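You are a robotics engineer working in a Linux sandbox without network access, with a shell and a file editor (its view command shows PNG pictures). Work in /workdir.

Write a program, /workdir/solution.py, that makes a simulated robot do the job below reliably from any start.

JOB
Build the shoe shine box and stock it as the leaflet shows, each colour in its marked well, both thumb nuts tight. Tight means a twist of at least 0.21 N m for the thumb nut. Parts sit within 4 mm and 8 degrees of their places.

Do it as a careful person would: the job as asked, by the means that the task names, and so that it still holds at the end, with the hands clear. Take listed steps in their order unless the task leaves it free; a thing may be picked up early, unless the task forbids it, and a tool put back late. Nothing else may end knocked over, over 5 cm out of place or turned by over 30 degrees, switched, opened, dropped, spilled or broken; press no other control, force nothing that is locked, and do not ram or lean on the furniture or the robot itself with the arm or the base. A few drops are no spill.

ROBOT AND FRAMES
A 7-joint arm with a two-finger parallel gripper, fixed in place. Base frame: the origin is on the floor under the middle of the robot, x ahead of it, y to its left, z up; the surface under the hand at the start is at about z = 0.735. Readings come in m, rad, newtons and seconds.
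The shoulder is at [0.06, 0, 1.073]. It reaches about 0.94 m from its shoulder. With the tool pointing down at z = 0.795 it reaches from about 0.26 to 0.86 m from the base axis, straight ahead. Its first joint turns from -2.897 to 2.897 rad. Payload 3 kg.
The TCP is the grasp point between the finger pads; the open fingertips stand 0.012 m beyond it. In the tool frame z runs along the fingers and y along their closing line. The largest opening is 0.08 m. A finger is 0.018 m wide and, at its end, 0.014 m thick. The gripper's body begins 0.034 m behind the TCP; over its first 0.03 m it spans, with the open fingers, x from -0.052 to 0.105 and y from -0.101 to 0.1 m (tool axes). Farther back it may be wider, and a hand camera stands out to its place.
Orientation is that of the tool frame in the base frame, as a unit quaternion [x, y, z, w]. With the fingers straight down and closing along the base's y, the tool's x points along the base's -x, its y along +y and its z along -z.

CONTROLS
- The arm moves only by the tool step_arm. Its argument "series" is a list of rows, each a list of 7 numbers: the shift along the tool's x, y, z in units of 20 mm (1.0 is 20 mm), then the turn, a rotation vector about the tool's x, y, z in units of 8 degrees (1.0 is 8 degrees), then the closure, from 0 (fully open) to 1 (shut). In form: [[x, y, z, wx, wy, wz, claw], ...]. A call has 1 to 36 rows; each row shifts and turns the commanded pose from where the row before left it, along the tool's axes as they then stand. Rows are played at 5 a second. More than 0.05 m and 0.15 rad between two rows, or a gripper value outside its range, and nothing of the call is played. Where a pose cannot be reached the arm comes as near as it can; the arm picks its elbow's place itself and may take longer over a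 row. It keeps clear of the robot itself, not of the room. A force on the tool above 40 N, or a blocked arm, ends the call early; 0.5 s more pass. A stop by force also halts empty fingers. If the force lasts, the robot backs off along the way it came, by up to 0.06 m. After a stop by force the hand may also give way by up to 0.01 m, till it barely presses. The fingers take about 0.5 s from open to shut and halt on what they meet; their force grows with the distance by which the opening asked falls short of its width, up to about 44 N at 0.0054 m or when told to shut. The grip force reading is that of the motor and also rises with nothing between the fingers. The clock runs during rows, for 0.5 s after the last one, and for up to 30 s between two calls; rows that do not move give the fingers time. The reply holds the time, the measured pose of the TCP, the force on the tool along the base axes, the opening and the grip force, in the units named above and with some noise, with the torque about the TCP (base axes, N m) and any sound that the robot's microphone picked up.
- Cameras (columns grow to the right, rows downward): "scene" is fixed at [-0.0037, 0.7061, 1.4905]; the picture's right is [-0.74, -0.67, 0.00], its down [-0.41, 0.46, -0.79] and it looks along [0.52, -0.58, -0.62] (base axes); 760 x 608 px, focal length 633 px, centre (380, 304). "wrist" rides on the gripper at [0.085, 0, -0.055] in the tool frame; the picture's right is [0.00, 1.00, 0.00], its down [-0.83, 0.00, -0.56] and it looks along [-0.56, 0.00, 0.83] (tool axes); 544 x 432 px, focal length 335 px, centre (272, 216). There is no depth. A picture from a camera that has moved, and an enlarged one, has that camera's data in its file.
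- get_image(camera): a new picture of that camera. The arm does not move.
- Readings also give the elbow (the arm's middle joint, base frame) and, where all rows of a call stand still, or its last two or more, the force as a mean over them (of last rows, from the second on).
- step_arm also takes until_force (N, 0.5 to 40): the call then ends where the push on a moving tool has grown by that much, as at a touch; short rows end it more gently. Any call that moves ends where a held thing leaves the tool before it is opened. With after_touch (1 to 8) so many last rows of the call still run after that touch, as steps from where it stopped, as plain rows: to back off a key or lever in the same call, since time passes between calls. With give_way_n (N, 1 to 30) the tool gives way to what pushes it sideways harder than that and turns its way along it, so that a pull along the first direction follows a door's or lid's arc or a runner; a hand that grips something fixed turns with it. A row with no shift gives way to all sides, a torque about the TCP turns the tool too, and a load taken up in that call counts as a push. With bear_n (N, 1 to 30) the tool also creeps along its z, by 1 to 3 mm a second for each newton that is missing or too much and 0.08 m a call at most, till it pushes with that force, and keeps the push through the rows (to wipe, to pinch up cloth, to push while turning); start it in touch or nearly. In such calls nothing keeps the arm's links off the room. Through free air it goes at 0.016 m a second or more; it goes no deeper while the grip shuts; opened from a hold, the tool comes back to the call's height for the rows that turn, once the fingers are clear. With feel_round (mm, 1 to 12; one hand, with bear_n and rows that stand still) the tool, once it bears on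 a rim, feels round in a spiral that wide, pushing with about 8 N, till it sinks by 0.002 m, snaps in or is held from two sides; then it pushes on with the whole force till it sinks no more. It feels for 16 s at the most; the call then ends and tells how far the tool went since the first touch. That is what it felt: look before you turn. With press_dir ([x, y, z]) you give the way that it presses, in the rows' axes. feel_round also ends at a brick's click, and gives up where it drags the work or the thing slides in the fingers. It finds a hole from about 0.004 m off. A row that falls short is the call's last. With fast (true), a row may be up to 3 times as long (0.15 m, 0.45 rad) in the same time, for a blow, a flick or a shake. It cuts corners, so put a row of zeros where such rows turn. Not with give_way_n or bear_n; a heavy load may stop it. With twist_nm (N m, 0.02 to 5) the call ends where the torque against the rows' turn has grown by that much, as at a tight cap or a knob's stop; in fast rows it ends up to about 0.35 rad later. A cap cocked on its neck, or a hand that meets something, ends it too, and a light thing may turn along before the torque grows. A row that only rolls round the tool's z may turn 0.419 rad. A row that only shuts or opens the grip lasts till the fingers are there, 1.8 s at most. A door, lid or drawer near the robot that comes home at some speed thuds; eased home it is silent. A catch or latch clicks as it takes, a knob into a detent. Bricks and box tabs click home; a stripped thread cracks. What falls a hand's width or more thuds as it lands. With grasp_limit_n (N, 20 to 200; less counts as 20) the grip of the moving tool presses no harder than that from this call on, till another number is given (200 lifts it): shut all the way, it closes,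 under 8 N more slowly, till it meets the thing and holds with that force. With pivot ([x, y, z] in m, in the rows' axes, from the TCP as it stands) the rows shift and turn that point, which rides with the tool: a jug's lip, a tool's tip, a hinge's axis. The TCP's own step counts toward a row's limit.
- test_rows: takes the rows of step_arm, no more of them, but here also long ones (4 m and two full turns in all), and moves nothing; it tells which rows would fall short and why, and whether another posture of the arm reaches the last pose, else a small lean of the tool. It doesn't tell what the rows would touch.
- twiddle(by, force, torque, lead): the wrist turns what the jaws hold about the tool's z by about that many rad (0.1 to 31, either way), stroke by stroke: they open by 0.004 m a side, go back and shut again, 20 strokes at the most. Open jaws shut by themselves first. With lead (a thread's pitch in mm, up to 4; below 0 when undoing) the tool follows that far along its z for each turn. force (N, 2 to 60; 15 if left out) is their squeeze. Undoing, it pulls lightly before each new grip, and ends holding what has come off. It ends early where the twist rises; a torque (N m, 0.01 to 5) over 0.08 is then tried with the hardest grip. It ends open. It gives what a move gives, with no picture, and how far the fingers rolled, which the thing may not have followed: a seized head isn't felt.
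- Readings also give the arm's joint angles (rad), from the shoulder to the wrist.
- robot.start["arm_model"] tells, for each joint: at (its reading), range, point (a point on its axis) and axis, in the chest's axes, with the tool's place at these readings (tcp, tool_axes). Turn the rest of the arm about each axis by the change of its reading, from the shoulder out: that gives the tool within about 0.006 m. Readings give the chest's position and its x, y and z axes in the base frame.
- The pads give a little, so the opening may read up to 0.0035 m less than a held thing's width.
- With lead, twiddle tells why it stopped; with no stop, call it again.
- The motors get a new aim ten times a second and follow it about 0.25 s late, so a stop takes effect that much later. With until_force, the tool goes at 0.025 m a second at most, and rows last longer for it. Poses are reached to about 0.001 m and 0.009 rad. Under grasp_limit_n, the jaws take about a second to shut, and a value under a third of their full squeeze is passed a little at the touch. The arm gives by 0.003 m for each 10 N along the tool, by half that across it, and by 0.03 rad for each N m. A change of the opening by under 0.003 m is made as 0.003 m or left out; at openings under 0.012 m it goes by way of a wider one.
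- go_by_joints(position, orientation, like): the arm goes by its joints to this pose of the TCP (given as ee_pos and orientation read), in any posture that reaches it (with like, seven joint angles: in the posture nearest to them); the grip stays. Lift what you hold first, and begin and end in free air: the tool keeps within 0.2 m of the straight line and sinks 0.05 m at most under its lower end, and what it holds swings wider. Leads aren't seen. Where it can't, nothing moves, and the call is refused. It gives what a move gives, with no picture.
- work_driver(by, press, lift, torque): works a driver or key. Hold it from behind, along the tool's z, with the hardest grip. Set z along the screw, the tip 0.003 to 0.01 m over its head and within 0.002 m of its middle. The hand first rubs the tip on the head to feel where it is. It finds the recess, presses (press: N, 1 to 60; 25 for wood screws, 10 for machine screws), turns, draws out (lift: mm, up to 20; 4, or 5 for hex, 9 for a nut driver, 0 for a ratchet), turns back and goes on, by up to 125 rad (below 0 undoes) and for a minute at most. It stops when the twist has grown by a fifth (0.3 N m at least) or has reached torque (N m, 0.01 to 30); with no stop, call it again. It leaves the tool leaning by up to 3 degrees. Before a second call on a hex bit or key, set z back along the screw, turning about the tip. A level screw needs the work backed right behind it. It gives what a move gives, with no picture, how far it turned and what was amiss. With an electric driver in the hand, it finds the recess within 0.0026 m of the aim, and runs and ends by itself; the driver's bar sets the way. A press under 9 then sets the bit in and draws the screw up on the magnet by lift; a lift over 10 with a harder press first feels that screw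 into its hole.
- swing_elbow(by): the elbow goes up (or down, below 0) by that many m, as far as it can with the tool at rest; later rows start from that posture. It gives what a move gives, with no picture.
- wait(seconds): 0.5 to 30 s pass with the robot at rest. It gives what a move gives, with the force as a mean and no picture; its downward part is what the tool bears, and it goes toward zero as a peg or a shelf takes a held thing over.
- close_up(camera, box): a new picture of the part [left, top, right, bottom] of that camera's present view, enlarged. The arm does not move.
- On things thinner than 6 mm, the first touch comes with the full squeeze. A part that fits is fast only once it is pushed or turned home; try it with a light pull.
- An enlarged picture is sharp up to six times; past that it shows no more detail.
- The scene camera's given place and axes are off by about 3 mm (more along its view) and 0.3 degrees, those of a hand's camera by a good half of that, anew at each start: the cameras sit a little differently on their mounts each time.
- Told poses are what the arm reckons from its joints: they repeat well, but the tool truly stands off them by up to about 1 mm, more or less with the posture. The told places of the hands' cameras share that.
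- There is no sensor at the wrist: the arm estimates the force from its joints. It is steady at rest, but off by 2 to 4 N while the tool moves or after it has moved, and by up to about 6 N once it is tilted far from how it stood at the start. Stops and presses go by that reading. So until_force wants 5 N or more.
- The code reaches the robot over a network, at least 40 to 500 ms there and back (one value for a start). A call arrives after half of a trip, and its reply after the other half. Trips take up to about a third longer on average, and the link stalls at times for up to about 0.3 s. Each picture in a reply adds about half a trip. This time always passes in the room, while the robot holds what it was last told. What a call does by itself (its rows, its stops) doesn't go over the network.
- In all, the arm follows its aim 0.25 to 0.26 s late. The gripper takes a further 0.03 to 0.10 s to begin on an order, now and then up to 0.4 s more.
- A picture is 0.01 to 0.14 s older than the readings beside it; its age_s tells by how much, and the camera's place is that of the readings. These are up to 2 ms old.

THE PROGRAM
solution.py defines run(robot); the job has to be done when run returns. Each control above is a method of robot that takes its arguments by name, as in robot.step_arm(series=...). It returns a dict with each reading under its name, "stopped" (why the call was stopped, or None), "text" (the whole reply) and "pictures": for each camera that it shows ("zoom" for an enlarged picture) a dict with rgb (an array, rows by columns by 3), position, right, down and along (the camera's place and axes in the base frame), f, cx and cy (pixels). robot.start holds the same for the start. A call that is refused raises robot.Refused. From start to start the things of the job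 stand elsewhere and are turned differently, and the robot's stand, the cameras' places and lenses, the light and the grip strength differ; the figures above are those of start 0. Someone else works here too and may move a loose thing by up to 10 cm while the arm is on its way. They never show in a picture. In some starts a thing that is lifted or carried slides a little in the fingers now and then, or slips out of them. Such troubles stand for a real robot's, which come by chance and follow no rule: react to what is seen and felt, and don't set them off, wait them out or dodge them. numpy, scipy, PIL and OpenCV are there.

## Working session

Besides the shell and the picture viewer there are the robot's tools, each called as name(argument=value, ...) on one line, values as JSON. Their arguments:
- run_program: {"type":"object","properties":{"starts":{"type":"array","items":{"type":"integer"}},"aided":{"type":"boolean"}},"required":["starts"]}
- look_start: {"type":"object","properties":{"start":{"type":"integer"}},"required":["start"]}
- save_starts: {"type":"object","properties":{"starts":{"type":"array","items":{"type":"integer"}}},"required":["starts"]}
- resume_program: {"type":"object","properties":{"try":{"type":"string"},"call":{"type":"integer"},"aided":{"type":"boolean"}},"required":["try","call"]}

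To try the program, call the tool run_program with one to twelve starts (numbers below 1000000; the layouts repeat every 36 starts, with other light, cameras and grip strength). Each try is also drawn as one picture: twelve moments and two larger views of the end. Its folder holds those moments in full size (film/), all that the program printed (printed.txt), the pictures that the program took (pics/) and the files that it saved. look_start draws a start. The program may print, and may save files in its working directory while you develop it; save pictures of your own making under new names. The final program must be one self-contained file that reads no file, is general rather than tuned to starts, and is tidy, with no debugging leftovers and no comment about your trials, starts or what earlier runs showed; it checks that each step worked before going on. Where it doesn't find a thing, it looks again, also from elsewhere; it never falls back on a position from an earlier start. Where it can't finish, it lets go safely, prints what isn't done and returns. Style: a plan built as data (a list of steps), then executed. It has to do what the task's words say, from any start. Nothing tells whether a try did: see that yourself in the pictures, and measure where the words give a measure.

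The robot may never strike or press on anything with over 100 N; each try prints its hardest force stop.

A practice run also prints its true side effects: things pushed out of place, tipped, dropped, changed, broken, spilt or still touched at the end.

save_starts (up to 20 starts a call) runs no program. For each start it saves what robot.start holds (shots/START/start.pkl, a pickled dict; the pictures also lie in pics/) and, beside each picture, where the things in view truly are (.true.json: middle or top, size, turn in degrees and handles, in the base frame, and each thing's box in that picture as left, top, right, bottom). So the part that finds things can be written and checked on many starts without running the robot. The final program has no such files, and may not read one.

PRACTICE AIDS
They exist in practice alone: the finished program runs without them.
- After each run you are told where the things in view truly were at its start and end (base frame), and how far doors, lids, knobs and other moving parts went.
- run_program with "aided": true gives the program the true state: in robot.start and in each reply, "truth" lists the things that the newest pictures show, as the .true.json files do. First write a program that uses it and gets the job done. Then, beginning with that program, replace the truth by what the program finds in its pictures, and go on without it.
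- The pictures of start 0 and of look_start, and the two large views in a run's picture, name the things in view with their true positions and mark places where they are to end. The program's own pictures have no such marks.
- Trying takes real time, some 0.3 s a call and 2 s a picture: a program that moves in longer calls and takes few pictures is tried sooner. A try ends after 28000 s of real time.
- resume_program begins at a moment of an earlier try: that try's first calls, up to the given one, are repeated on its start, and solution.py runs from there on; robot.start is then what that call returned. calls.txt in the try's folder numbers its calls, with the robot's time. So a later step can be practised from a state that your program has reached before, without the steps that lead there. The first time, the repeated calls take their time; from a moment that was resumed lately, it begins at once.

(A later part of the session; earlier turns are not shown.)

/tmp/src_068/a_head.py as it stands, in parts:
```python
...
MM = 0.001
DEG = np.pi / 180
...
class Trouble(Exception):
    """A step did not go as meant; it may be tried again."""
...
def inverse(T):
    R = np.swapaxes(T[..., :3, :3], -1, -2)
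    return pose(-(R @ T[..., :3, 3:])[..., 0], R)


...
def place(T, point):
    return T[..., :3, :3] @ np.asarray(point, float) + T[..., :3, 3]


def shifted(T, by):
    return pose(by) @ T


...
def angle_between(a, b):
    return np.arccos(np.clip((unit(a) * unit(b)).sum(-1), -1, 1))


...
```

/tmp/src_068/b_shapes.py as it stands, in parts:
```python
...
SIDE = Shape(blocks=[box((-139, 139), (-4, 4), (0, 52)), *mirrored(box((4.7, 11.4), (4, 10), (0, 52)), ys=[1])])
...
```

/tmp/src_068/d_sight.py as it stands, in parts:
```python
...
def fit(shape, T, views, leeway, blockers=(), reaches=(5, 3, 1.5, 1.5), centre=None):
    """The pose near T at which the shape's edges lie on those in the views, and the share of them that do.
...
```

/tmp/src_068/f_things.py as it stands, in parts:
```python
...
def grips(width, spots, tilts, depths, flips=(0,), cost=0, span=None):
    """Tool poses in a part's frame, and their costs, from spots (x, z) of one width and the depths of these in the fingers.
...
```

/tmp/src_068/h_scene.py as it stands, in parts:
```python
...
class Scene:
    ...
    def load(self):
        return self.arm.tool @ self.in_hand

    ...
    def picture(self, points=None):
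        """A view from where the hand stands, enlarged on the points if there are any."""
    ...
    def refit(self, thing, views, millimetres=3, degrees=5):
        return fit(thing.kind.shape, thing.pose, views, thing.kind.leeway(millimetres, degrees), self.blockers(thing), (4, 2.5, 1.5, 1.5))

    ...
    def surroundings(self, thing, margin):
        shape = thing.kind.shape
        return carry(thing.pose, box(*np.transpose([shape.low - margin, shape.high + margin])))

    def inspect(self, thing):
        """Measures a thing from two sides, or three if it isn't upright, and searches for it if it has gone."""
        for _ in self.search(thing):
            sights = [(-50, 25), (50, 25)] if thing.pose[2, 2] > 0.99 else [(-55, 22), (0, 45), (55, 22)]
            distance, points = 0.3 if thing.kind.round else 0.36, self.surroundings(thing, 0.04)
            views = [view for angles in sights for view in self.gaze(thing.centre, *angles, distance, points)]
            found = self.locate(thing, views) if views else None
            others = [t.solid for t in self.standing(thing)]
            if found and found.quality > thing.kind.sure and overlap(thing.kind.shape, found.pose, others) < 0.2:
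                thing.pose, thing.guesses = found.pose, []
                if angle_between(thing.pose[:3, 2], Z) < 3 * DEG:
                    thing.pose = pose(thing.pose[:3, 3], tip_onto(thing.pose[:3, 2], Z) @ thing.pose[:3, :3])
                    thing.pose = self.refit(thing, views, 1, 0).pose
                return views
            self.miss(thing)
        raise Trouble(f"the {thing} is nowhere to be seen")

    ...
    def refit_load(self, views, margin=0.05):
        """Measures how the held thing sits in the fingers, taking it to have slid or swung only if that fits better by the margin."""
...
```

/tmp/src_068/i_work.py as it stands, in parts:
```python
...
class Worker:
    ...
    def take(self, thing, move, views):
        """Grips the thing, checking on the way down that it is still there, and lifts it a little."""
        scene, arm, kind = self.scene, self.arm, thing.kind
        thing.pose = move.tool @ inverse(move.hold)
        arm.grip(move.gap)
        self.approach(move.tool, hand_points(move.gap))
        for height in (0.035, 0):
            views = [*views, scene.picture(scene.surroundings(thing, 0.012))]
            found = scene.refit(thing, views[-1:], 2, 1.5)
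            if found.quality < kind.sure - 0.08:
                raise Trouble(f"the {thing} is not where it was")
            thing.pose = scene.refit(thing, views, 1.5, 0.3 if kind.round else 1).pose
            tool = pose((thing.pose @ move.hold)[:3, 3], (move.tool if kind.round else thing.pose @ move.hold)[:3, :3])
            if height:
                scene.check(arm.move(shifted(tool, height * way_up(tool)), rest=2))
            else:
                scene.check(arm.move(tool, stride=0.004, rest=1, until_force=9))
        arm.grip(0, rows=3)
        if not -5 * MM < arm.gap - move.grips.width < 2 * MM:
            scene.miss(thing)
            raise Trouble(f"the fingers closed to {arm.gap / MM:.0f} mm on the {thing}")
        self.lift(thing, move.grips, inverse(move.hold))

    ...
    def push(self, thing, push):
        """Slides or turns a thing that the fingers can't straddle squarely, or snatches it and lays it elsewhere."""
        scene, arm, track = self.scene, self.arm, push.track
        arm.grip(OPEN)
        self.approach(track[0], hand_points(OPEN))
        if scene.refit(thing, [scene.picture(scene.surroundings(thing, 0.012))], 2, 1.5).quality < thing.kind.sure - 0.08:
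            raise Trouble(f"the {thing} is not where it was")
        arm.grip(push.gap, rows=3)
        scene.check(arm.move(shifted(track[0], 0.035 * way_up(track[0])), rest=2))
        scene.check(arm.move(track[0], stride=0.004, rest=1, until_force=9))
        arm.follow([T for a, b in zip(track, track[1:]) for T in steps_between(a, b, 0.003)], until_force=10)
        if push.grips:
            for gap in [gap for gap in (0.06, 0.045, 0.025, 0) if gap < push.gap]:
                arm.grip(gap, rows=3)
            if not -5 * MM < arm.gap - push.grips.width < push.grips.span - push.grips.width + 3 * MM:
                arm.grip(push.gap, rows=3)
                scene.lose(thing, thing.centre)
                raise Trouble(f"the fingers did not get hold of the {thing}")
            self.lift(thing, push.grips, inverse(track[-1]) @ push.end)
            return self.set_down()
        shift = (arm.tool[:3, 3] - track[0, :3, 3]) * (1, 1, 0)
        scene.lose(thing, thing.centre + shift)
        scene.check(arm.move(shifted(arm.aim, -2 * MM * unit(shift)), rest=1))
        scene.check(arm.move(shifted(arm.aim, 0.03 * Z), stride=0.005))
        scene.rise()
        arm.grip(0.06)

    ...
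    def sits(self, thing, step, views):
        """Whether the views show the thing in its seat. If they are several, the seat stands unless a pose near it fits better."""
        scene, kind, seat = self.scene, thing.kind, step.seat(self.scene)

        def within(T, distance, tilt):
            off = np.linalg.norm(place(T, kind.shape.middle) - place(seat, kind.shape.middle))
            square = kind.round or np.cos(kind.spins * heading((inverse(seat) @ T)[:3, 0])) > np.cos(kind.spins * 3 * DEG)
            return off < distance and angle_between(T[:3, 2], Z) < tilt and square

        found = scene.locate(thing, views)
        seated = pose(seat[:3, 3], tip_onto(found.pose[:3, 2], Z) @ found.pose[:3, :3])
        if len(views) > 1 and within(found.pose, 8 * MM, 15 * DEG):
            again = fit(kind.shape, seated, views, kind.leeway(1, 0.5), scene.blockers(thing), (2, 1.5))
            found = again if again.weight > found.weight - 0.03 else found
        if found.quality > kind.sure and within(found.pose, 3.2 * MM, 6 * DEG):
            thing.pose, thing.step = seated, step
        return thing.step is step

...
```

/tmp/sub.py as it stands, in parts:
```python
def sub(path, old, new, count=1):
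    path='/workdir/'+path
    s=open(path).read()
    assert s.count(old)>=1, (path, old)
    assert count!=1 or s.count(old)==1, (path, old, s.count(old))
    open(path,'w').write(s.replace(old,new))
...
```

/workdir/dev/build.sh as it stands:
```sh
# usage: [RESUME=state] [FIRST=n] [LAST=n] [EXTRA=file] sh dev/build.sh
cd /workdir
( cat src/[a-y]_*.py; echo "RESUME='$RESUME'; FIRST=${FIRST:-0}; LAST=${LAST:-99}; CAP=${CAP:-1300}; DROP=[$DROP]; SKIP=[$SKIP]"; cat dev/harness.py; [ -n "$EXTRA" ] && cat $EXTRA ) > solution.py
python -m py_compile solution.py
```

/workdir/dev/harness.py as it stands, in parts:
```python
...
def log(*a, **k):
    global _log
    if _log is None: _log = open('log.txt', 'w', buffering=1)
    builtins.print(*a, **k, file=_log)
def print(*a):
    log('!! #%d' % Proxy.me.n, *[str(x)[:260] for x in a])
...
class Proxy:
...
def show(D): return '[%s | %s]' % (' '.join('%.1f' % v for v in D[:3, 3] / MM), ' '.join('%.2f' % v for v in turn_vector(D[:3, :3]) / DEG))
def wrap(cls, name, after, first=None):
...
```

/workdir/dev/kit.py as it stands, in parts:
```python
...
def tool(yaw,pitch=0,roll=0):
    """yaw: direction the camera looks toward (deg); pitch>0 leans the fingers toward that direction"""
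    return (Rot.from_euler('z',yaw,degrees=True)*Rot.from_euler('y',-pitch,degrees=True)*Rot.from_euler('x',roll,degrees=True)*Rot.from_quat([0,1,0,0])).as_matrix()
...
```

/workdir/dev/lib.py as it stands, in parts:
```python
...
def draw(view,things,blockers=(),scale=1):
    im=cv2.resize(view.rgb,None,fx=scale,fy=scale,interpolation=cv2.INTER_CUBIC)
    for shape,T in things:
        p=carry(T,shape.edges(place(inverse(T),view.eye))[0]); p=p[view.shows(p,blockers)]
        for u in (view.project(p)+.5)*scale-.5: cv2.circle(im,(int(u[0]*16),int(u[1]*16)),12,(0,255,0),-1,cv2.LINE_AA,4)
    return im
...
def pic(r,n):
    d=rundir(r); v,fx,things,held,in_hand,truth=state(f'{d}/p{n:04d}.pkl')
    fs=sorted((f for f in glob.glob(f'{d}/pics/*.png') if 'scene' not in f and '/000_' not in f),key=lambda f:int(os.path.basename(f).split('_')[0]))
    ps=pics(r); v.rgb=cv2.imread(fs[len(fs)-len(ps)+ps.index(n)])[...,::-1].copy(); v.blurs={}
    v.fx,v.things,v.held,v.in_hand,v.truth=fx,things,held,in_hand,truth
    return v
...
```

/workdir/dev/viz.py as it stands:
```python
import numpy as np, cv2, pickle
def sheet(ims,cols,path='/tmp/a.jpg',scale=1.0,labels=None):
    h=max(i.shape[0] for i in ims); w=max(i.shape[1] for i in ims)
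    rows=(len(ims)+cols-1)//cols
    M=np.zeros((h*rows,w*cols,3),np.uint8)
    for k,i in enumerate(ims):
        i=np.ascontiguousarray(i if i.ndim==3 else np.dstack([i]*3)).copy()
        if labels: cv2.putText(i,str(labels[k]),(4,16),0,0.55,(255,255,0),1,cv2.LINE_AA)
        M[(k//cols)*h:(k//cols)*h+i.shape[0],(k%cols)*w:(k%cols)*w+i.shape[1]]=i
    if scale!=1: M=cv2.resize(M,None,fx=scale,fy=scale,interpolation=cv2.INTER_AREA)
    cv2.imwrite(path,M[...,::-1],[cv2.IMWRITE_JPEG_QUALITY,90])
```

```bash
cd /workdir; for s in 191 192 197 200 201; do echo == $s; grep -B13 -A9 "red side panel stops" runs/070_start$s/log.txt | grep -v "base True" | sed 's/stopped in row \([0-9]*\): the force.*the ro/stop r\1/' | cut -c1-150; done; grep -n "^BASE\|^SIDE\|^POST" -A4 src/b_shapes.py | head -50
```

```text
== 191
   #437 load q0.72 n35 [-0.0 -0.1 -0.0 | 0.00 0.00 -0.08]
   #438 load q0.72 n35 [-0.0 -0.0 -0.0 | 0.00 -0.00 -0.02]
   #440 load q0.74 n35 [0.0 -0.0 -0.0 | 0.00 -0.00 -0.01]
   #448 settled [1.0 -0.1 0.3 | 0.02 -0.14 -0.01]
   #449 stirred [-0.7 74.8 61.2 | -0.21 0.03 -179.86] force [0.3 2.8 2.5]
   #450 step_arm: stop r7 [-0.9, -0.5, -0.1] [-0.18, -0.11, -0.09]
   #451 stirred [-2.9 75.4 49.4 | 0.09 0.05 179.97] force [ 0.5 -0.9 -0.1]
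   #452 step_arm: stop r3 [-0.7, -0.8, 2.4] [0.0, -0.15, 0.01]
   #453 stirred [-3.3 75.8 47.2 | -0.40 -0.04 -179.85] force [-0.2 -0.6 -0.4]
   #454 step_arm: stop r3 [-0.1, -0.4, 1.7] [-0.03, -0.26, 0.03]
   #455 stirred [-4.0 75.5 46.6 | -0.35 -0.03 -179.97] force [-0.7  1.1  3.2]
!! #455 the far side panel, cleats inward: the red side panel stops 33 mm over its seat
STEP 10  the far side panel, cleats inward call 455 cpu 113
   #458 load q0.78 n38 [-8.7 0.1 -5.9 | -0.00 11.05 -0.01]
   #462 load q0.79 n38 [-0.0 -0.0 -0.0 | -0.00 0.00 0.02]
   #463 load q0.79 n38 [-0.0 0.0 -0.0 | -0.00 0.00 0.01]
   #465 load q0.76 n38 [0.0 0.0 0.0 | -0.00 -0.00 0.01]
   #470 settled [0.1 -0.0 0.2 | -0.07 -0.05 0.11]
   #471 stirred [-1.1 75.2 62.4 | 0.10 0.01 179.92] force [ 2.4 -0.4  0.1]
== 192
   #439 load q0.78 n59 [1.0 0.0 -1.1 | 0.00 -1.05 -0.05]
   #440 load q0.78 n59 [0.0 0.0 -0.0 | 0.00 -0.00 0.00]
   #442 load q0.74 n59 [0.0 -0.0 0.0 | 0.00 0.00 0.00]
   #449 settled [0.3 0.2 0.7 | 0.07 -0.15 0.06]
   #450 stirred [-1.0 -75.1 61.9 | -0.08 0.16 -0.01] force [ 1.8 -0.7 -3.6]
   #451 step_arm: stop r9 [2.7, -3.0, -0.6] [0.32, 0.1, 0.02]
   #452 stirred [-0.7 -75.4 41.2 | 0.11 0.29 0.33] force [-1.6 -0.6 -0.6]
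   #453 step_arm: stop r4 [0.6, -1.5, -0.8] [0.31, 0.13, 0.01]
   #454 stirred [-1.3 -74.9 36.7 | 0.17 0.10 0.13] force [-0.3  0.   4.3]
   #455 step_arm: stop r3 [-0.9, 0.7, -1.1] [0.13, 0.0, 0.0]
   #456 stirred [-1.3 -74.6 36.7 | 0.17 0.03 0.00] force [-1.7  0.9  4.2]
!! #456 the near side panel, cleats inward: the red side panel stops 23 mm over its seat
STEP 11  the near side panel, cleats inward call 456 cpu 108
   #459 load q0.79 n63 [-7.6 0.1 3.5 | -0.01 10.61 -0.01]
   #463 load q0.75 n63 [0.0 -0.0 0.0 | -0.00 0.00 0.00]
   #464 load q0.76 n63 [0.0 -0.0 0.0 | -0.00 0.00 0.00]
   #466 load q0.73 n63 [0.0 0.0 -0.0 | -0.00 -0.00 0.02]
   #467 settled [-0.5 -0.2 -0.4 | -0.09 0.26 0.07]
   #468 stirred [-0.3 -75.8 61.0 | -0.07 -0.17 -0.14] force [-0.5  1.4 -1.5]
== 197
   #406 load q0.75 n60 [1.2 -0.0 -1.3 | 0.00 -0.69 0.03]
   #407 load q0.75 n59 [-0.0 -0.0 -0.0 | 0.00 -0.00 0.00]
   #409 load q0.67 n60 [0.0 -0.0 0.0 | 0.00 0.00 0.01]
   #416 settled [-0.2 -0.1 0.5 | 0.00 0.16 -0.08]
   #417 stirred [-0.5 -74.8 61.2 | -0.03 0.28 0.10] force [-2.2  1.  -2.9]
   #418 step_arm: stopped in row 11: the force on the tool changed by as much as was asked; the commanded pose now lies on the r [-1.1, 1.0, -0.5] [-0
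   #419 stirred [-0.6 -74.5 35.9 | 0.14 0.04 -0.14] force [-2.9  1.7  4.7]
   #420 step_arm: stop r3 [-1.8, -0.1, -1.2] [-0.24, -0.25, 0.01]
   #421 stirred [-1.3 -74.9 35.7 | 0.08 0.00 -0.02] force [-3.   2.9  4.4]
   #422 step_arm: stop r3 [-1.9, 0.3, -0.1] [-0.17, -0.23, 0.09]
   #423 stirred [-1.0 -75.0 35.7 | 0.09 0.04 -0.02] force [-3.8  2.5  4.7]
!! #423 the near side panel, cleats inward: the red side panel stops 22 mm over its seat
STEP 11  the near side panel, cleats inward call 423 cpu 107
   #426 load q0.70 n60 [-8.0 0.1 4.1 | -0.01 11.19 -0.02]
   #430 load q0.67 n61 [0.0 -0.0 -0.0 | 0.00 -0.00 -0.01]
   #431 load q0.66 n61 [0.0 0.0 0.0 | 0.00 -0.00 -0.00]
   #433 load q0.66 n61 [0.0 0.0 -0.0 | -0.00 -0.00 0.01]
   #439 settled [-0.3 -0.3 0.5 | -0.01 -0.02 -0.01]
   #440 stirred [-0.4 -75.2 61.7 | 0.15 -0.04 -0.01] force [-1.   1.7 -3. ]
== 200
   #542 load q0.76 n58 [1.1 0.0 -1.4 | 0.00 -1.38 -0.00]
   #543 load q0.76 n58 [-0.0 0.0 -0.0 | -0.00 -0.00 -0.00]
   #545 load q0.67 n58 [-0.0 0.0 -0.0 | 0.00 -0.00 -0.00]
   #547 settled [-0.1 -0.3 -0.1 | -0.27 0.00 0.03]
   #548 stirred [0.5 -75.4 61.2 | 0.07 -0.10 -0.15] force [0.5 1.3 0.2]
   #549 step_arm: stop r8 [3.2, 0.1, 0.9] [-0.04, 0.22, 0.02]
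   #550 stirred [0.6 -75.8 40.7 | -0.04 -0.07 0.12] force [0.3 1.5 0.7]
   #551 step_arm: stop r4 [1.3, 0.6, 1.4] [0.2, 0.27, 0.14]
   #552 stirred [0.0 -75.8 34.5 | -0.10 -0.09 0.11] force [-0.9  1.3  4.8]
   #553 step_arm: stop r3 [0.3, 0.4, 0.8] [0.15, 0.03, -0.01]
   #554 stirred [0.1 -75.7 34.4 | -0.04 -0.06 -0.00] force [0.5 1.8 5.6]
!! #554 the near side panel, cleats inward: the red side panel stops 20 mm over its seat
STEP 11  the near side panel, cleats inward call 554 cpu 138
   #557 load q0.76 n61 [-7.8 -0.0 5.8 | -0.01 11.40 0.03]
   #561 load q0.70 n61 [0.0 -0.0 -0.0 | 0.00 -0.00 -0.00]
   #562 load q0.70 n61 [0.0 0.0 -0.0 | 0.00 -0.00 -0.00]
   #564 load q0.69 n61 [-0.0 0.0 -0.0 | -0.00 -0.00 0.02]
   #577 settled [0.1 0.5 0.3 | 0.15 0.08 -0.12]
   #578 stirred [-0.5 -75.5 61.1 | -0.15 0.08 0.09] force [ 1.9  0.3 -1.7]
== 201
   #523 load q0.74 n59 [2.1 -0.0 -1.1 | 0.01 -2.37 -0.09]
   #524 load q0.73 n59 [0.0 0.0 -0.0 | -0.00 0.00 -0.01]
   #526 load q0.68 n59 [0.0 0.0 -0.0 | 0.00 0.00 -0.02]
   #534 settled [0.0 -0.2 -0.0 | 0.13 -0.08 -0.01]
   #535 stirred [0.2 -75.3 60.8 | -0.23 -0.03 -0.08] force [ 0.   0.2 -0.3]
   #536 step_arm: stop r9 [1.8, -2.4, 0.8] [0.12, 0.04, 0.05]
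   #537 stirred [0.6 -75.2 41.2 | 0.06 0.07 0.01] force [-1.  -0.8 -0.6]
   #538 step_arm: stop r4 [-0.2, -0.8, 1.2] [-0.02, -0.1, 0.11]
   #539 stirred [-0.4 -74.7 36.4 | 0.04 0.03 -0.08] force [-0.6  0.   6. ]
   #540 step_arm: stop r3 [0.5, -1.2, 1.3] [0.03, 0.11, 0.03]
   #541 stirred [-0.4 -75.0 36.4 | 0.04 0.03 0.04] force [-0.6 -0.6  6.4]
!! #541 the near side panel, cleats inward: the red side panel stops 22 mm over its seat
STEP 11  the near side panel, cleats inward call 541 cpu 159
   #544 load q0.76 n65 [-7.8 0.1 2.9 | -0.02 11.67 0.09]
   #548 load q0.72 n65 [0.0 -0.0 -0.0 | -0.00 -0.00 0.00]
   #549 load q0.72 n65 [-0.0 -0.0 -0.0 | 0.00 -0.00 -0.01]
   #551 load q0.72 n65 [-0.0 0.0 0.0 | -0.00 0.00 0.01]
   #562 settled [0.0 0.1 -0.4 | -0.08 0.11 0.03]
   #563 stirred [-0.9 -75.1 61.2 | 0.12 0.12 0.05] force [-0.2 -0.3 -1. ]
128:POST = [((133.4, 140.45), (63.3, 70.35)), ((133.4, 157), (79.8, 87)), ((149.85, 157), (63.3, 87)), ((140.45, 152), (70.2, 82))]
129-
130:BASE = Shape(
131-    blocks=[box((-160, 160), (-90, 90), (0, 13)), box((-112, -14), (-62, 62), (13, 30)), box((9, 115), (-63, 63), (13, 35.7)),
132-            *[piece for xs, ys in POST for piece in mirrored(box(xs, ys, (13, 67.8)))]],
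133-    circles=[*[(22.85, 35.7, *well) for well in TIN_WELLS], *[(15.7, 30, *well) for well in BOTTLE_WELLS],
134-             *[(7.63, 30, *well) for well in DAUBER_WELLS], *[(4, 30.3, x + 26, y) for x, y in BOTTLE_WELLS],
--
145:SIDE = Shape(blocks=[box((-139, 139), (-4, 4), (0, 52)), *mirrored(box((4.7, 11.4), (4, 10), (0, 52)), ys=[1])])
146:SIDE_PLATE = Shape(blocks=[box((-139, 139), (-4, 4), (0, 52))])
147-DIVIDER = Shape(blocks=[box((-70, 70), (-4, 4), (0, 52))])
148-END = Shape(blocks=[np.concatenate([box((-68.5, 68.5), (-4, 4), (0, 56)), box((-30, 30), (-4, 4), (125,))])])
149-SOLE_PLATES = [slab([(-82.3, 4), (-78.5, 12), (-71, 20), (-44.7, 20)], (12, 17.3)),
150-               slab([(-20, 15), (35, 24.3), (72, 17), (81, 10), (86, 3)], (12, 17))]
```

```bash
cd /workdir; cat > /tmp/e2.py <<'EOF'
import sys; sys.path.insert(0,'/tmp')
from sub import *
sub('src/i_work.py', """            views = [*views, scene.picture(scene.surroundings(thing, 0.012))]
            found = scene.refit(thing, views[-1:], 2, 1.5)
            if found.quality < kind.sure - 0.08:
                raise Trouble(f"the {thing} is not where it was")
""", """            views = [*views, scene.confirm(thing)]
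""")
sub('src/i_work.py', """        if scene.refit(thing, [scene.picture(scene.surroundings(thing, 0.012))], 2, 1.5).quality < thing.kind.sure - 0.08:
            raise Trouble(f"the {thing} is not where it was")
""", """        scene.confirm(thing)
""")
sub('src/h_scene.py', """    def inspect(self, thing):""", """    def confirm(self, thing):
        \"\"\"A view of the thing from where the hand stands; raises if that shows it to have gone.\"\"\"
        view = self.picture(self.surroundings(thing, 0.012))
        found = self.refit(thing, [view], 2, 1.5)
        if found.count > 20 and found.quality < thing.kind.sure - 0.08:
            raise Trouble(f"the {thing} is not where it was")
        return view

    def inspect(self, thing):""")
sub('src/i_work.py', "within(found.pose, 8 * MM, 15 * DEG)", "within(found.pose, 14 * MM, 15 * DEG)")
sub('src/i_work.py', 'raise Trouble(f"the fingers did not get hold of the {thing}")', 'raise Trouble(f"the fingers closed to {closed / MM:.0f} mm on the {thing}")')
sub('src/i_work.py', """            if not -5 * MM < arm.gap - push.grips.width < push.grips.span - push.grips.width + 3 * MM:
""", """            closed = arm.gap
            if not push.grips.width - 5 * MM < closed < push.grips.span + 3 * MM:
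""")
EOF
python /tmp/e2.py; grep -n "STEP 1[01]" runs/070_start201/log.txt runs/070_start197/log.txt runs/070_start192/log.txt; grep -A14 "STEP 11" runs/070_start201/log.txt | head -16 | cut -c1-150
cat > /tmp/x10.py <<'EOF'
def _tr(s, b, f, views, *a, **k):
    t = [t for t in Proxy.me.last.get('truth') or [] if 'red side' in t['name'] and np.linalg.norm(place(s.load, s.held.kind.shape.middle) - t['centre']) < 0.04]
    for u in t: log('   TT', (place(inverse(s.load), u['centre']) - s.held.kind.shape.middle) / MM, {k: v for k, v in u.items() if k not in ('name', 'box', 'size')}, 'believed tilt %.2f' % (angle_between(s.load[:3, 2], Z) / DEG), show(s.in_hand))
wrap(Scene, 'refit_load', _tr)
wrap(Worker, 'settle', lambda s, *a: s.scene.refit_load([s.scene.picture()], margin=5))
EOF
```

```text
runs/070_start201/log.txt:260:STEP 10  the far side panel, cleats inward call 461 cpu 143
runs/070_start201/log.txt:290:STEP 11  the near side panel, cleats inward call 502 cpu 154
runs/070_start201/log.txt:318:STEP 11  the near side panel, cleats inward call 541 cpu 159
runs/070_start197/log.txt:215:STEP 10  the far side panel, cleats inward call 340 cpu 88
runs/070_start197/log.txt:245:STEP 11  the near side panel, cleats inward call 382 cpu 99
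runs/070_start197/log.txt:273:STEP 11  the near side panel, cleats inward call 423 cpu 107
runs/070_start192/log.txt:226:STEP 10  the far side panel, cleats inward call 367 cpu 93
runs/070_start192/log.txt:256:STEP 11  the near side panel, cleats inward call 415 cpu 102
runs/070_start192/log.txt:284:STEP 11  the near side panel, cleats inward call 456 cpu 108
STEP 11  the near side panel, cleats inward call 502 cpu 154
   #508 refit red side panel q0.70 n431 [-0.5 0.5 1.0 | 0.67 0.08 -0.02] tilt 0
   #508 locate red side panel q0.70 n431 [-0.5 0.5 1.0 | 0.67 0.08 -0.02] tilt 0
   #508 refit red side panel q0.70 n431 [-0.0 -0.3 -0.0 | 0.00 -0.00 0.00] tilt 0
   #508 advance red side panel at [-256.3 8.5 7.9 | -0.26 -0.09 85.41] cpu 156
!  #508 take red side panel cost 2.6 gap 22 hold [24.0 0.0 46.0 | 0.00 -0.00 0.00] tool z [-0. -0. -1.]
   #512 refit red side panel q0.81 n114 [0.4 -0.6 -1.4 | -0.52 -0.26 0.04] tilt 1
   #512 refit red side panel q0.72 n541 [-0.1 0.2 -0.0 | 0.35 -0.07 0.01] tilt 0
   #514 refit red side panel q0.79 n109 [0.9 -0.3 -1.5 | -0.40 -0.24 0.06] tilt 0
   #514 refit red side panel q0.73 n647 [-0.0 -0.1 -0.1 | -0.09 0.00 0.02] tilt 0
   #516 shut gap 7.6 force [ 0.01 -1.09  2.68]
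   #518 lifted gap 7.6
   #518 gap 7.6
   #519 load q0.58 n57 [0.0 0.0 -0.0 | -0.00 -0.00 -0.04]
   #523 load q0.74 n59 [2.1 -0.0 -1.1 | 0.01 -2.37 -0.09]
--
```

```bash
cd /workdir; RESUME="070:201:502:11:12 070:197:382:11:12 070:199:204:4:6" EXTRA=/tmp/x10.py CAP=1200 sh dev/build.sh
```

```text
(no output)
```

resume_program(try="070_start201", call=502, aided=true)

```text
start 201: the program ran to its end; ended at 1018 s after 41 calls; force stops 0; side effects: none; picture: runs/071_start201/film.png
truly, at the start (base frame, m): shine box base middle [0.498, 0.321, 0.818], turned -42.0 degrees; green end panel middle [0.145, 0.561, 0.805], turned 43.0 degrees; red side panel middle [0.311, 0.501, 0.769], turned 43.0 degrees; green end panel middle [0.26, 0.67, 0.805], turned 43.0 degrees; red side panel middle [0.342, 0.468, 0.769], turned 43.0 degrees; yellow divider middle [0.283, 0.53, 0.769], turned 43.0 degrees; foot rest middle [0.242, 0.574, 0.762], turned 43.0 degrees; black polish tin middle [0.805, 0.105, 0.753], turned 1.0 degrees; black dauber middle [0.784, 0.012, 0.787], turned -39.0 degrees; brown polish tin middle [0.883, 0.059, 0.753], turned -172.0 degrees; brown dauber middle [0.536, 0.024, 0.787], turned -69.0 degrees; cream polish tin middle [0.812, -0.045, 0.753], turned 165.0 degrees; cream dauber middle [0.899, 0.173, 0.746], turned 141.0 degrees; blue bottle middle [0.6, 0.165, 0.76], turned 49.0 degrees; white bottle middle [0.67, 0.06, 0.789], turned -43.0 degrees; thumb nut middle [0.745, 0.232, 0.751], turned -61.0 degrees
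truly, at the end (base frame, m): shine box base middle [0.498, 0.321, 0.818], turned -42.0 degrees; green end panel middle [0.145, 0.561, 0.805], turned 43.0 degrees; red side panel middle [0.451, 0.268, 0.775], turned -42.0 degrees; green end panel middle [0.26, 0.67, 0.805], turned 43.0 degrees; red side panel middle [0.546, 0.375, 0.775], turned 138.0 degrees; yellow divider middle [0.283, 0.53, 0.769], turned 43.0 degrees; foot rest middle [0.242, 0.574, 0.762], turned 43.0 degrees; black polish tin middle [0.502, 0.269, 0.773], turned -11.0 degrees; black dauber middle [0.442, 0.315, 0.793], turned 39.0 degrees; brown polish tin middle [0.551, 0.323, 0.773], turned 72.0 degrees; brown dauber middle [0.47, 0.347, 0.793], turned 70.0 degrees; cream polish tin middle [0.564, 0.263, 0.773], turned -25.0 degrees; cream dauber middle [0.497, 0.378, 0.793], turned -45.0 degrees; blue bottle middle [0.41, 0.355, 0.795], turned 65.0 degrees; white bottle middle [0.456, 0.405, 0.795], turned -25.0 degrees; thumb nut middle [0.745, 0.232, 0.751], turned -61.0 degrees
left [] calls 543 cpu 7
```

```bash
cd /workdir; grep -v "base True\|refit\|locate" runs/071_start201/log.txt | sed 's/stopped in row \([0-9]*\): the force.*the ro/stop r\1/' | cut -c1-260 | head -50; ls runs/071_start201/*.jpg | head -30 | tr '\n' ' '
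```

```text
resumed 1.744
STEP 11  the near side panel, cleats inward call 503 cpu 2
   #509 advance red side panel at [-256.3 8.7 7.5 | -0.26 -0.09 85.41] cpu 4
!  #509 take red side panel cost 2.6 gap 22 hold [24.0 0.0 46.0 | 0.00 -0.00 0.00] tool z [-0. -0. -1.]
   #517 shut gap 7.8 force [-0.1  -0.24  0.82]
   T #518 held red side panel in tool [24.8  2.9 20.4], believed [24.  3. 20.] tilt 0
   #519 lifted gap 7.6
   #519 gap 7.6
   #520 load q0.71 n57 [-0.0 -0.1 -0.0 | -0.00 -0.00 -0.04]
   TT [-0.96 -0.14 -0.35] {'centre': [0.31, 0.501, 0.799], 'yaw': 43.0, 'tilt': 0, 'foot_top_z': [0.773, 0.825]} believed tilt 0.42 [24.0 -0.1 46.0 | -0.06 180.00 0.00]
   #524 load q0.76 n58 [-0.0 -0.0 -0.0 | 0.00 -0.00 -0.02]
   TT [-0.16  0.09 -0.44] {'centre': [0.449, 0.268, 0.951], 'yaw': -42.0, 'tilt': 0, 'foot_top_z': [0.925, 0.978]} believed tilt 0.23 [24.0 -0.1 46.0 | -0.09 180.00 0.00]
   #525 load q0.77 n58 [0.0 -0.0 -0.0 | 0.00 -0.00 -0.02]
   TT [-0.16  0.1  -0.44] {'centre': [0.449, 0.268, 0.951], 'yaw': -42.0, 'tilt': 0, 'foot_top_z': [0.925, 0.978]} believed tilt 0.23 [24.0 -0.1 46.0 | -0.12 179.99 -0.00]
   #527 load q0.68 n57 [0.0 0.0 0.0 | -0.00 0.00 0.03]
   TT [-0.28 -0.31 -0.3 ] {'centre': [0.45, 0.268, 0.841], 'yaw': -42.0, 'tilt': 0, 'foot_top_z': [0.815, 0.867]} believed tilt 0.09 [24.0 -0.1 46.0 | -0.06 180.00 -0.00]
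   #534 settled [0.3 0.0 0.1 | -0.04 -0.00 0.04]
   #535 load q0.66 n57 [-0.0 -0.0 -0.0 | 0.00 -0.00 0.00]
   TT [ 0.33  0.03 -0.24] {'centre': [0.451, 0.268, 0.832], 'yaw': -42.0, 'tilt': 0, 'foot_top_z': [0.806, 0.858]} believed tilt 0.24 [24.0 -0.1 46.0 | -0.06 180.00 -0.00]
   #536 stirred [-0.2 -75.2 60.6 | 0.15 0.01 -0.20] force [ 0.3 -0.7 -0.3]
   #538 release at [0.2 -74.9 17.2 | 0.10 0.03 -0.27] force [-0.3  0.2  1.4]
left [] calls 543 cpu 7
runs/071_start201/v0506_r.jpg runs/071_start201/v0509_r.jpg runs/071_start201/v0513_r.jpg runs/071_start201/v0515_r.jpg runs/071_start201/v0520_l.jpg runs/071_start201/v0524_l.jpg runs/071_start201/v0525_l.jpg runs/071_start201/v0527_l.jpg runs/071_start201/v0535_l.jpg runs/071_start201/v0543_r.jpg 
```

```bash
cd /workdir; export OMP_NUM_THREADS=1 OPENBLAS_NUM_THREADS=1; cat > /tmp/s2.py <<'EOF'
exec(open('/workdir/dev/lib.py').read())
ims=[]
for r,ns in (('070_201',(519,523,526)),('071_201',(520,524,527))):
  as_taken=pic(r,ns[0]).in_hand
  for n in ns:
    v=pic(r,n); T=v.tool@as_taken
    f=fit(SIDE,T,[v],[0.05,0.7,0.05,0,0.03,0.1],(),(3,2,1.5,1))
    print(r,n,'%.2f'%f.quality,show(v.in_hand),v.gap)
    im=draw(v,[(SIDE,f.pose)],scale=3)[3*130:3*330,3*200:3*340]
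    ims.append(im)
sheet(ims,3)
EOF
python /tmp/s2.py
```

```text
070_201 519 0.58 [24.0 -0.0 46.0 | -0.00 -180.00 -0.00] 0.0076
070_201 523 0.65 [24.0 0.0 46.0 | -0.07 180.00 0.00] 0.0076
070_201 526 0.58 [21.9 -0.0 47.2 | -0.22 177.62 -0.01] 0.0076
071_201 520 0.71 [24.0 -0.0 46.0 | -0.00 -180.00 -0.00] 0.0076
071_201 524 0.76 [24.0 -0.1 46.0 | -0.06 180.00 0.00] 0.0078
071_201 527 0.68 [24.0 -0.1 46.0 | -0.12 179.99 -0.00] 0.0076
```

View /tmp/a.jpg

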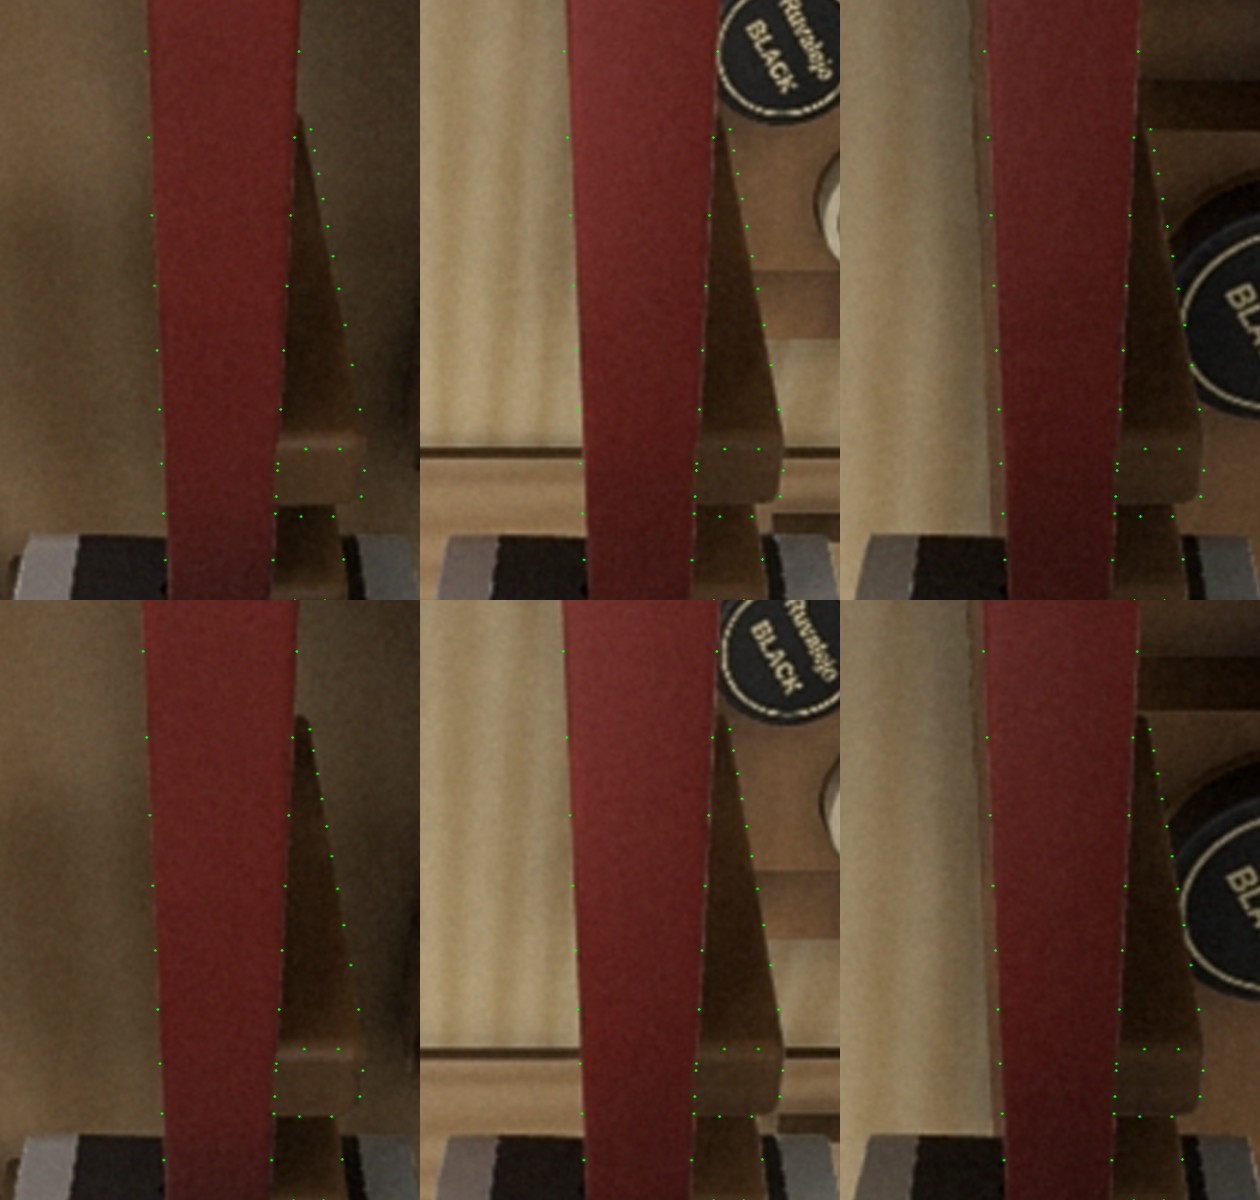

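```bash
cd /workdir; sed -n '62,145p' src/c_arm.py; export OMP_NUM_THREADS=1 OPENBLAS_NUM_THREADS=1; cat > /tmp/s3.py <<'EOF'
exec(open('/workdir/dev/lib.py').read())
import re
for d in sorted(glob.glob('/workdir/runs/069_*')+glob.glob('/workdir/runs/07[01]_*')):
    r=os.path.basename(d).replace('start',''); L=open(d+'/log.txt').read().split('\n')
    for i,l in enumerate(L):
        if 'take red' in l and 'hold [24.0 0.0 46.0 | 0.00 -0.00 0.00]' in l or 'take red' in l and 'hold [-24.0' in l:
            seg=L[i+1:i+28]; m=[re.match(r' +#(\d+) load q([\d.]+) n(\d+)',s) for s in seg]; m=[a for a in m if a]
            if len(m)<2 or int(m[0].group(3))<50: continue
            out=[]
            v0=pic(r,int(m[0].group(1))); T0=v0.held.pose
            off=inverse(T0)@shifted(v0.tool,-0.03*Z)@v0.in_hand
            for a in m[:3]:
                v=pic(r,int(a.group(1))); T=v.tool@v0.in_hand
                f=fit(SIDE,T,[v],[2,0.7,0.4,0,0.03,0.1],(),(3,2,1.5,1)); D=inverse(T)@f.pose
                g=fit(SIDE,T,[v],[2,0.7,2,0,0.03,0.1],(),(3,2,1.5,1)); E=inverse(T)@g.pose
                out.append('q%.2f x%.1f | q%.2f x%.1f z%.1f'%(f.quality,D[0,3]/MM,g.quality,E[0,3]/MM,E[2,3]/MM))
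            print(r,'JAM' if any('stops' in s for s in seg) else '   ',show(off),' || '.join(out))
EOF
python /tmp/s3.py
```

```text
        return best, room

    def room(self, q):
        """The least angle left to a stop; a nearly straight elbow and a far swung one count as stops."""
        stops = np.minimum(q - self.low, self.high - q).min(-1)
        return np.minimum.reduce([stops, q[..., 3] - 0.55, 1.9 - np.abs(q[..., 2]), 1.9 - np.abs(q[..., 4]) + 0.6])


class Arm:
    """Moves the tool to poses. Rows are steps from the commanded pose, so that pose is kept beside the measured one."""

    def __init__(self, robot):
        self.robot = robot
        self.chain = Chain(robot.start["arm_model"], np.round(robot.start["chest position"], 3))
        self.claw, self.trim = 0.0, np.eye(3)
        self.note(robot.start)
        self.aim = self.before = self.tool

    def note(self, reply):
        self.reply = reply
        self.q, self.gap = np.array(reply["joint angles"]), reply["finger_gap"]
        self.force = np.array(reply.get("mean force", reply["ft_force"]))
        told = Rotation.from_quat(reply["orientation"]).as_matrix()
        finer = self.chain.forward(self.q[None])[0][0, :3, :3]
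        self.read_axes = finer if np.abs(finer - told).max() < 0.006 else told
        self.tool = pose(reply["ee_pos"], self.read_axes @ self.trim)
        return reply["stopped"]

    def retrim(self, axes):
        """Takes the tool's axes from a finer source; later readings go on from there."""
        self.trim, self.tool = self.read_axes.T @ axes, pose(self.tool[:3, 3], axes)

    def call(self, control, **arguments):
        self.before = self.tool
        try:
            return self.note(getattr(self.robot, control)(**arguments))
        except self.robot.Refused as refusal:
            raise Trouble(f"{control} was refused: {refusal}") from None

    def follow(self, poses, **options):
        """Plays one row for each pose; returns why it stopped early, if it did."""
        for first in range(0, len(poses), 36):
            rows = []
            for T in poses[first:first + 36]:
                step = inverse(self.aim) @ T
                rows.append([*(step[:3, 3] / 0.02).tolist(), *(turn_vector(step[:3, :3]) / (8 * DEG)).tolist(), self.claw])
                self.aim = T
            try:
                stopped = self.call("step_arm", series=rows, **options)
            finally:
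                distance, angle = gap_between(self.aim, self.tool)
                if distance > 2.5 * MM or angle > 0.02:
                    self.aim = self.tool
            if stopped:
                self.aim = self.tool
                return stopped
        return None

    def move(self, goal, stride=0.03, rest=0, **options):
        """A straight move, eased in and out where it is long."""
        way = list(steps_between(self.aim, goal, stride))
        if stride > 0.01 and gap_between(self.aim, goal)[0] > 0.015:
            way = [between(self.aim, way[0], 0.35), *way[:-1], between(goal, [self.aim, *way][-2], 0.3), goal]
        return self.follow(way + [goal] * rest, **options)

    def jump(self, q):
        """Goes to a posture by the joints, or, if that is refused, by rows along the same way."""
        way = self.chain.forward(np.linspace(self.q, q, 3 + int(np.abs(q - self.q).sum() / 0.12)))[0]
        goal = way[-1]
        try:
            stopped = self.call("go_by_joints", position=goal[:3, 3].tolist(), like=q.tolist(),
                                orientation=Rotation.from_matrix(goal[:3, :3]).as_quat().tolist())
        except Trouble:
            return self.follow([T for a, b in zip(way, way[1:]) for T in steps_between(a, b, 0.045)])
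        self.aim = self.tool if stopped or gap_between(goal, self.tool)[0] > 2.5 * MM else goal
        return stopped

    def grip(self, gap, rows=1, **options):
        self.claw = float(np.clip(1 - gap / OPEN, 0, 1))
        return self.follow([self.aim] * rows, **options)

    def pause(self, seconds=0.5):
        self.call("wait", seconds=seconds)

069_179     [0.1 -0.3 -0.3 | -0.23 0.04 0.19] q0.70 x-0.5 | q0.69 x-0.3 z-0.3 || q0.79 x-0.6 | q0.79 x-0.2 z-0.6 || q0.79 x-0.6 | q0.78 x-0.2 z-0.6
069_180     [0.1 0.1 -0.4 | -0.11 -0.10 -0.14] q0.70 x0.6 | q0.71 x1.0 z-1.2 || q0.72 x0.4 | q0.74 x1.0 z-1.2 || q0.72 x0.4 | q0.74 x1.0 z-1.3
069_181     [-0.3 0.0 0.5 | 0.03 0.03 -0.06] q0.70 x-0.5 | q0.71 x0.5 z-1.4 || q0.77 x-0.5 | q0.79 x0.6 z-1.5 || q0.77 x-0.4 | q0.79 x0.6 z-1.5
069_182     [0.4 -0.2 -0.0 | 0.00 -0.10 0.16] q0.75 x-0.4 | q0.76 x-1.0 z-1.5 || q0.74 x-0.7 | q0.76 x-1.3 z-1.6 || q0.74 x-1.0 | q0.77 x-1.4 z-1.6
069_182     [-0.3 0.0 -0.2 | -0.22 0.00 -0.02] q0.73 x-0.1 | q0.74 x0.6 z-1.6 || q0.78 x-0.3 | q0.80 x0.5 z-1.6 || q0.78 x-0.2 | q0.80 x0.5 z-1.6
069_183     [0.2 0.2 -0.4 | -0.06 -0.06 -0.00] q0.73 x0.6 | q0.73 x0.7 z-0.3 || q0.75 x0.7 | q0.75 x0.7 z-0.3 || q0.74 x0.7 | q0.74 x0.8 z-0.3
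069_184     [-0.2 0.2 0.3 | 0.03 0.06 0.08] q0.70 x0.5 | q0.70 x0.7 z-0.5 || q0.80 x0.5 | q0.79 x0.8 z-0.5 || q0.79 x0.5 | q0.79 x0.7 z-0.5
069_185     [0.5 0.2 0.0 | -0.12 -0.20 -0.23] q0.73 x0.1 | q0.73 x0.3 z-0.6 || q0.81 x0.3 | q0.81 x0.5 z-0.6 || q0.81 x0.3 | q0.81 x0.5 z-0.6
069_186     [-0.5 0.1 0.2 | 0.16 0.32 -0.09] q0.64 x0.4 | q0.66 x1.1 z-1.6 || q0.72 x0.3 | q0.73 x1.0 z-1.5 || q0.71 x0.2 | q0.73 x0.9 z-1.4
069_187     [0.3 0.0 -0.1 | -0.00 0.00 0.30] q0.75 x0.2 | q0.75 x0.6 z-0.9 || q0.78 x0.1 | q0.78 x0.5 z-1.0 || q0.78 x0.1 | q0.79 x0.5 z-1.0
070_190     [0.1 0.5 0.3 | 0.25 -0.05 0.09] q0.70 x0.5 | q0.71 x1.0 z-1.3 || q0.71 x0.5 | q0.73 x1.1 z-1.6 || q0.71 x0.5 | q0.73 x1.1 z-1.6
070_191     [-0.2 -0.6 -0.7 | -0.13 0.08 -0.07] q0.68 x-0.8 | q0.68 x-0.6 z-0.4 || q0.75 x-1.1 | q0.75 x-1.0 z-0.2 || q0.76 x-1.0 | q0.76 x-0.9 z-0.3
070_192 JAM [-0.1 0.2 -0.0 | -0.07 -0.33 -0.12] q0.73 x0.0 | q0.73 x0.7 z-1.5 || q0.77 x0.3 | q0.79 x0.9 z-1.5 || q0.76 x0.3 | q0.78 x1.0 z-1.5
070_193     [0.6 -0.4 -0.1 | -0.06 0.10 0.12] q0.70 x0.5 | q0.73 x0.7 z-1.8 || q0.76 x-0.0 | q0.78 x0.7 z-1.7 || q0.76 x-0.0 | q0.78 x0.7 z-1.7
070_194     [0.1 0.3 -0.2 | 0.04 -0.23 0.09] q0.62 x-0.1 | q0.62 x0.1 z-0.5 || q0.71 x-0.3 | q0.72 x0.1 z-0.8 || q0.71 x-0.3 | q0.72 x0.2 z-0.8
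070_195     [0.3 -0.1 0.1 | 0.02 0.16 -0.07] q0.74 x0.1 | q0.73 x0.3 z-0.5 || q0.77 x0.1 | q0.77 x0.3 z-0.5 || q0.76 x0.1 | q0.76 x0.3 z-0.5
070_197 JAM [-0.0 0.2 0.4 | 0.10 0.09 0.11] q0.67 x0.8 | q0.70 x1.1 z-1.8 || q0.73 x0.4 | q0.74 x1.1 z-1.6 || q0.72 x0.4 | q0.74 x1.1 z-1.6
070_198     [0.3 -0.2 -0.7 | 0.03 -0.03 -0.03] q0.64 x0.6 | q0.64 x0.9 z-0.5 || q0.72 x0.6 | q0.72 x0.8 z-0.5 || q0.71 x0.7 | q0.71 x0.9 z-0.5
070_200 JAM [0.3 -0.4 -0.0 | -0.06 0.00 -0.04] q0.66 x-0.6 | q0.67 x0.1 z-1.4 || q0.74 x-0.7 | q0.74 x0.1 z-1.6 || q0.73 x-0.7 | q0.74 x0.0 z-1.6
070_201 JAM [-0.0 -0.3 0.3 | 0.20 -0.02 -0.04] q0.63 x0.9 | q0.67 x1.3 z-2.2 || q0.70 x0.1 | q0.73 x1.2 z-2.0 || q0.71 x0.1 | q0.73 x1.1 z-1.9
071_201     [0.1 0.6 -0.3 | 0.13 -0.04 -0.05] q0.71 x0.1 | q0.71 x0.3 z-0.3 || q0.76 x-0.0 | q0.76 x0.1 z-0.3 || q0.76 x0.0 | q0.77 x0.2 z-0.3
```

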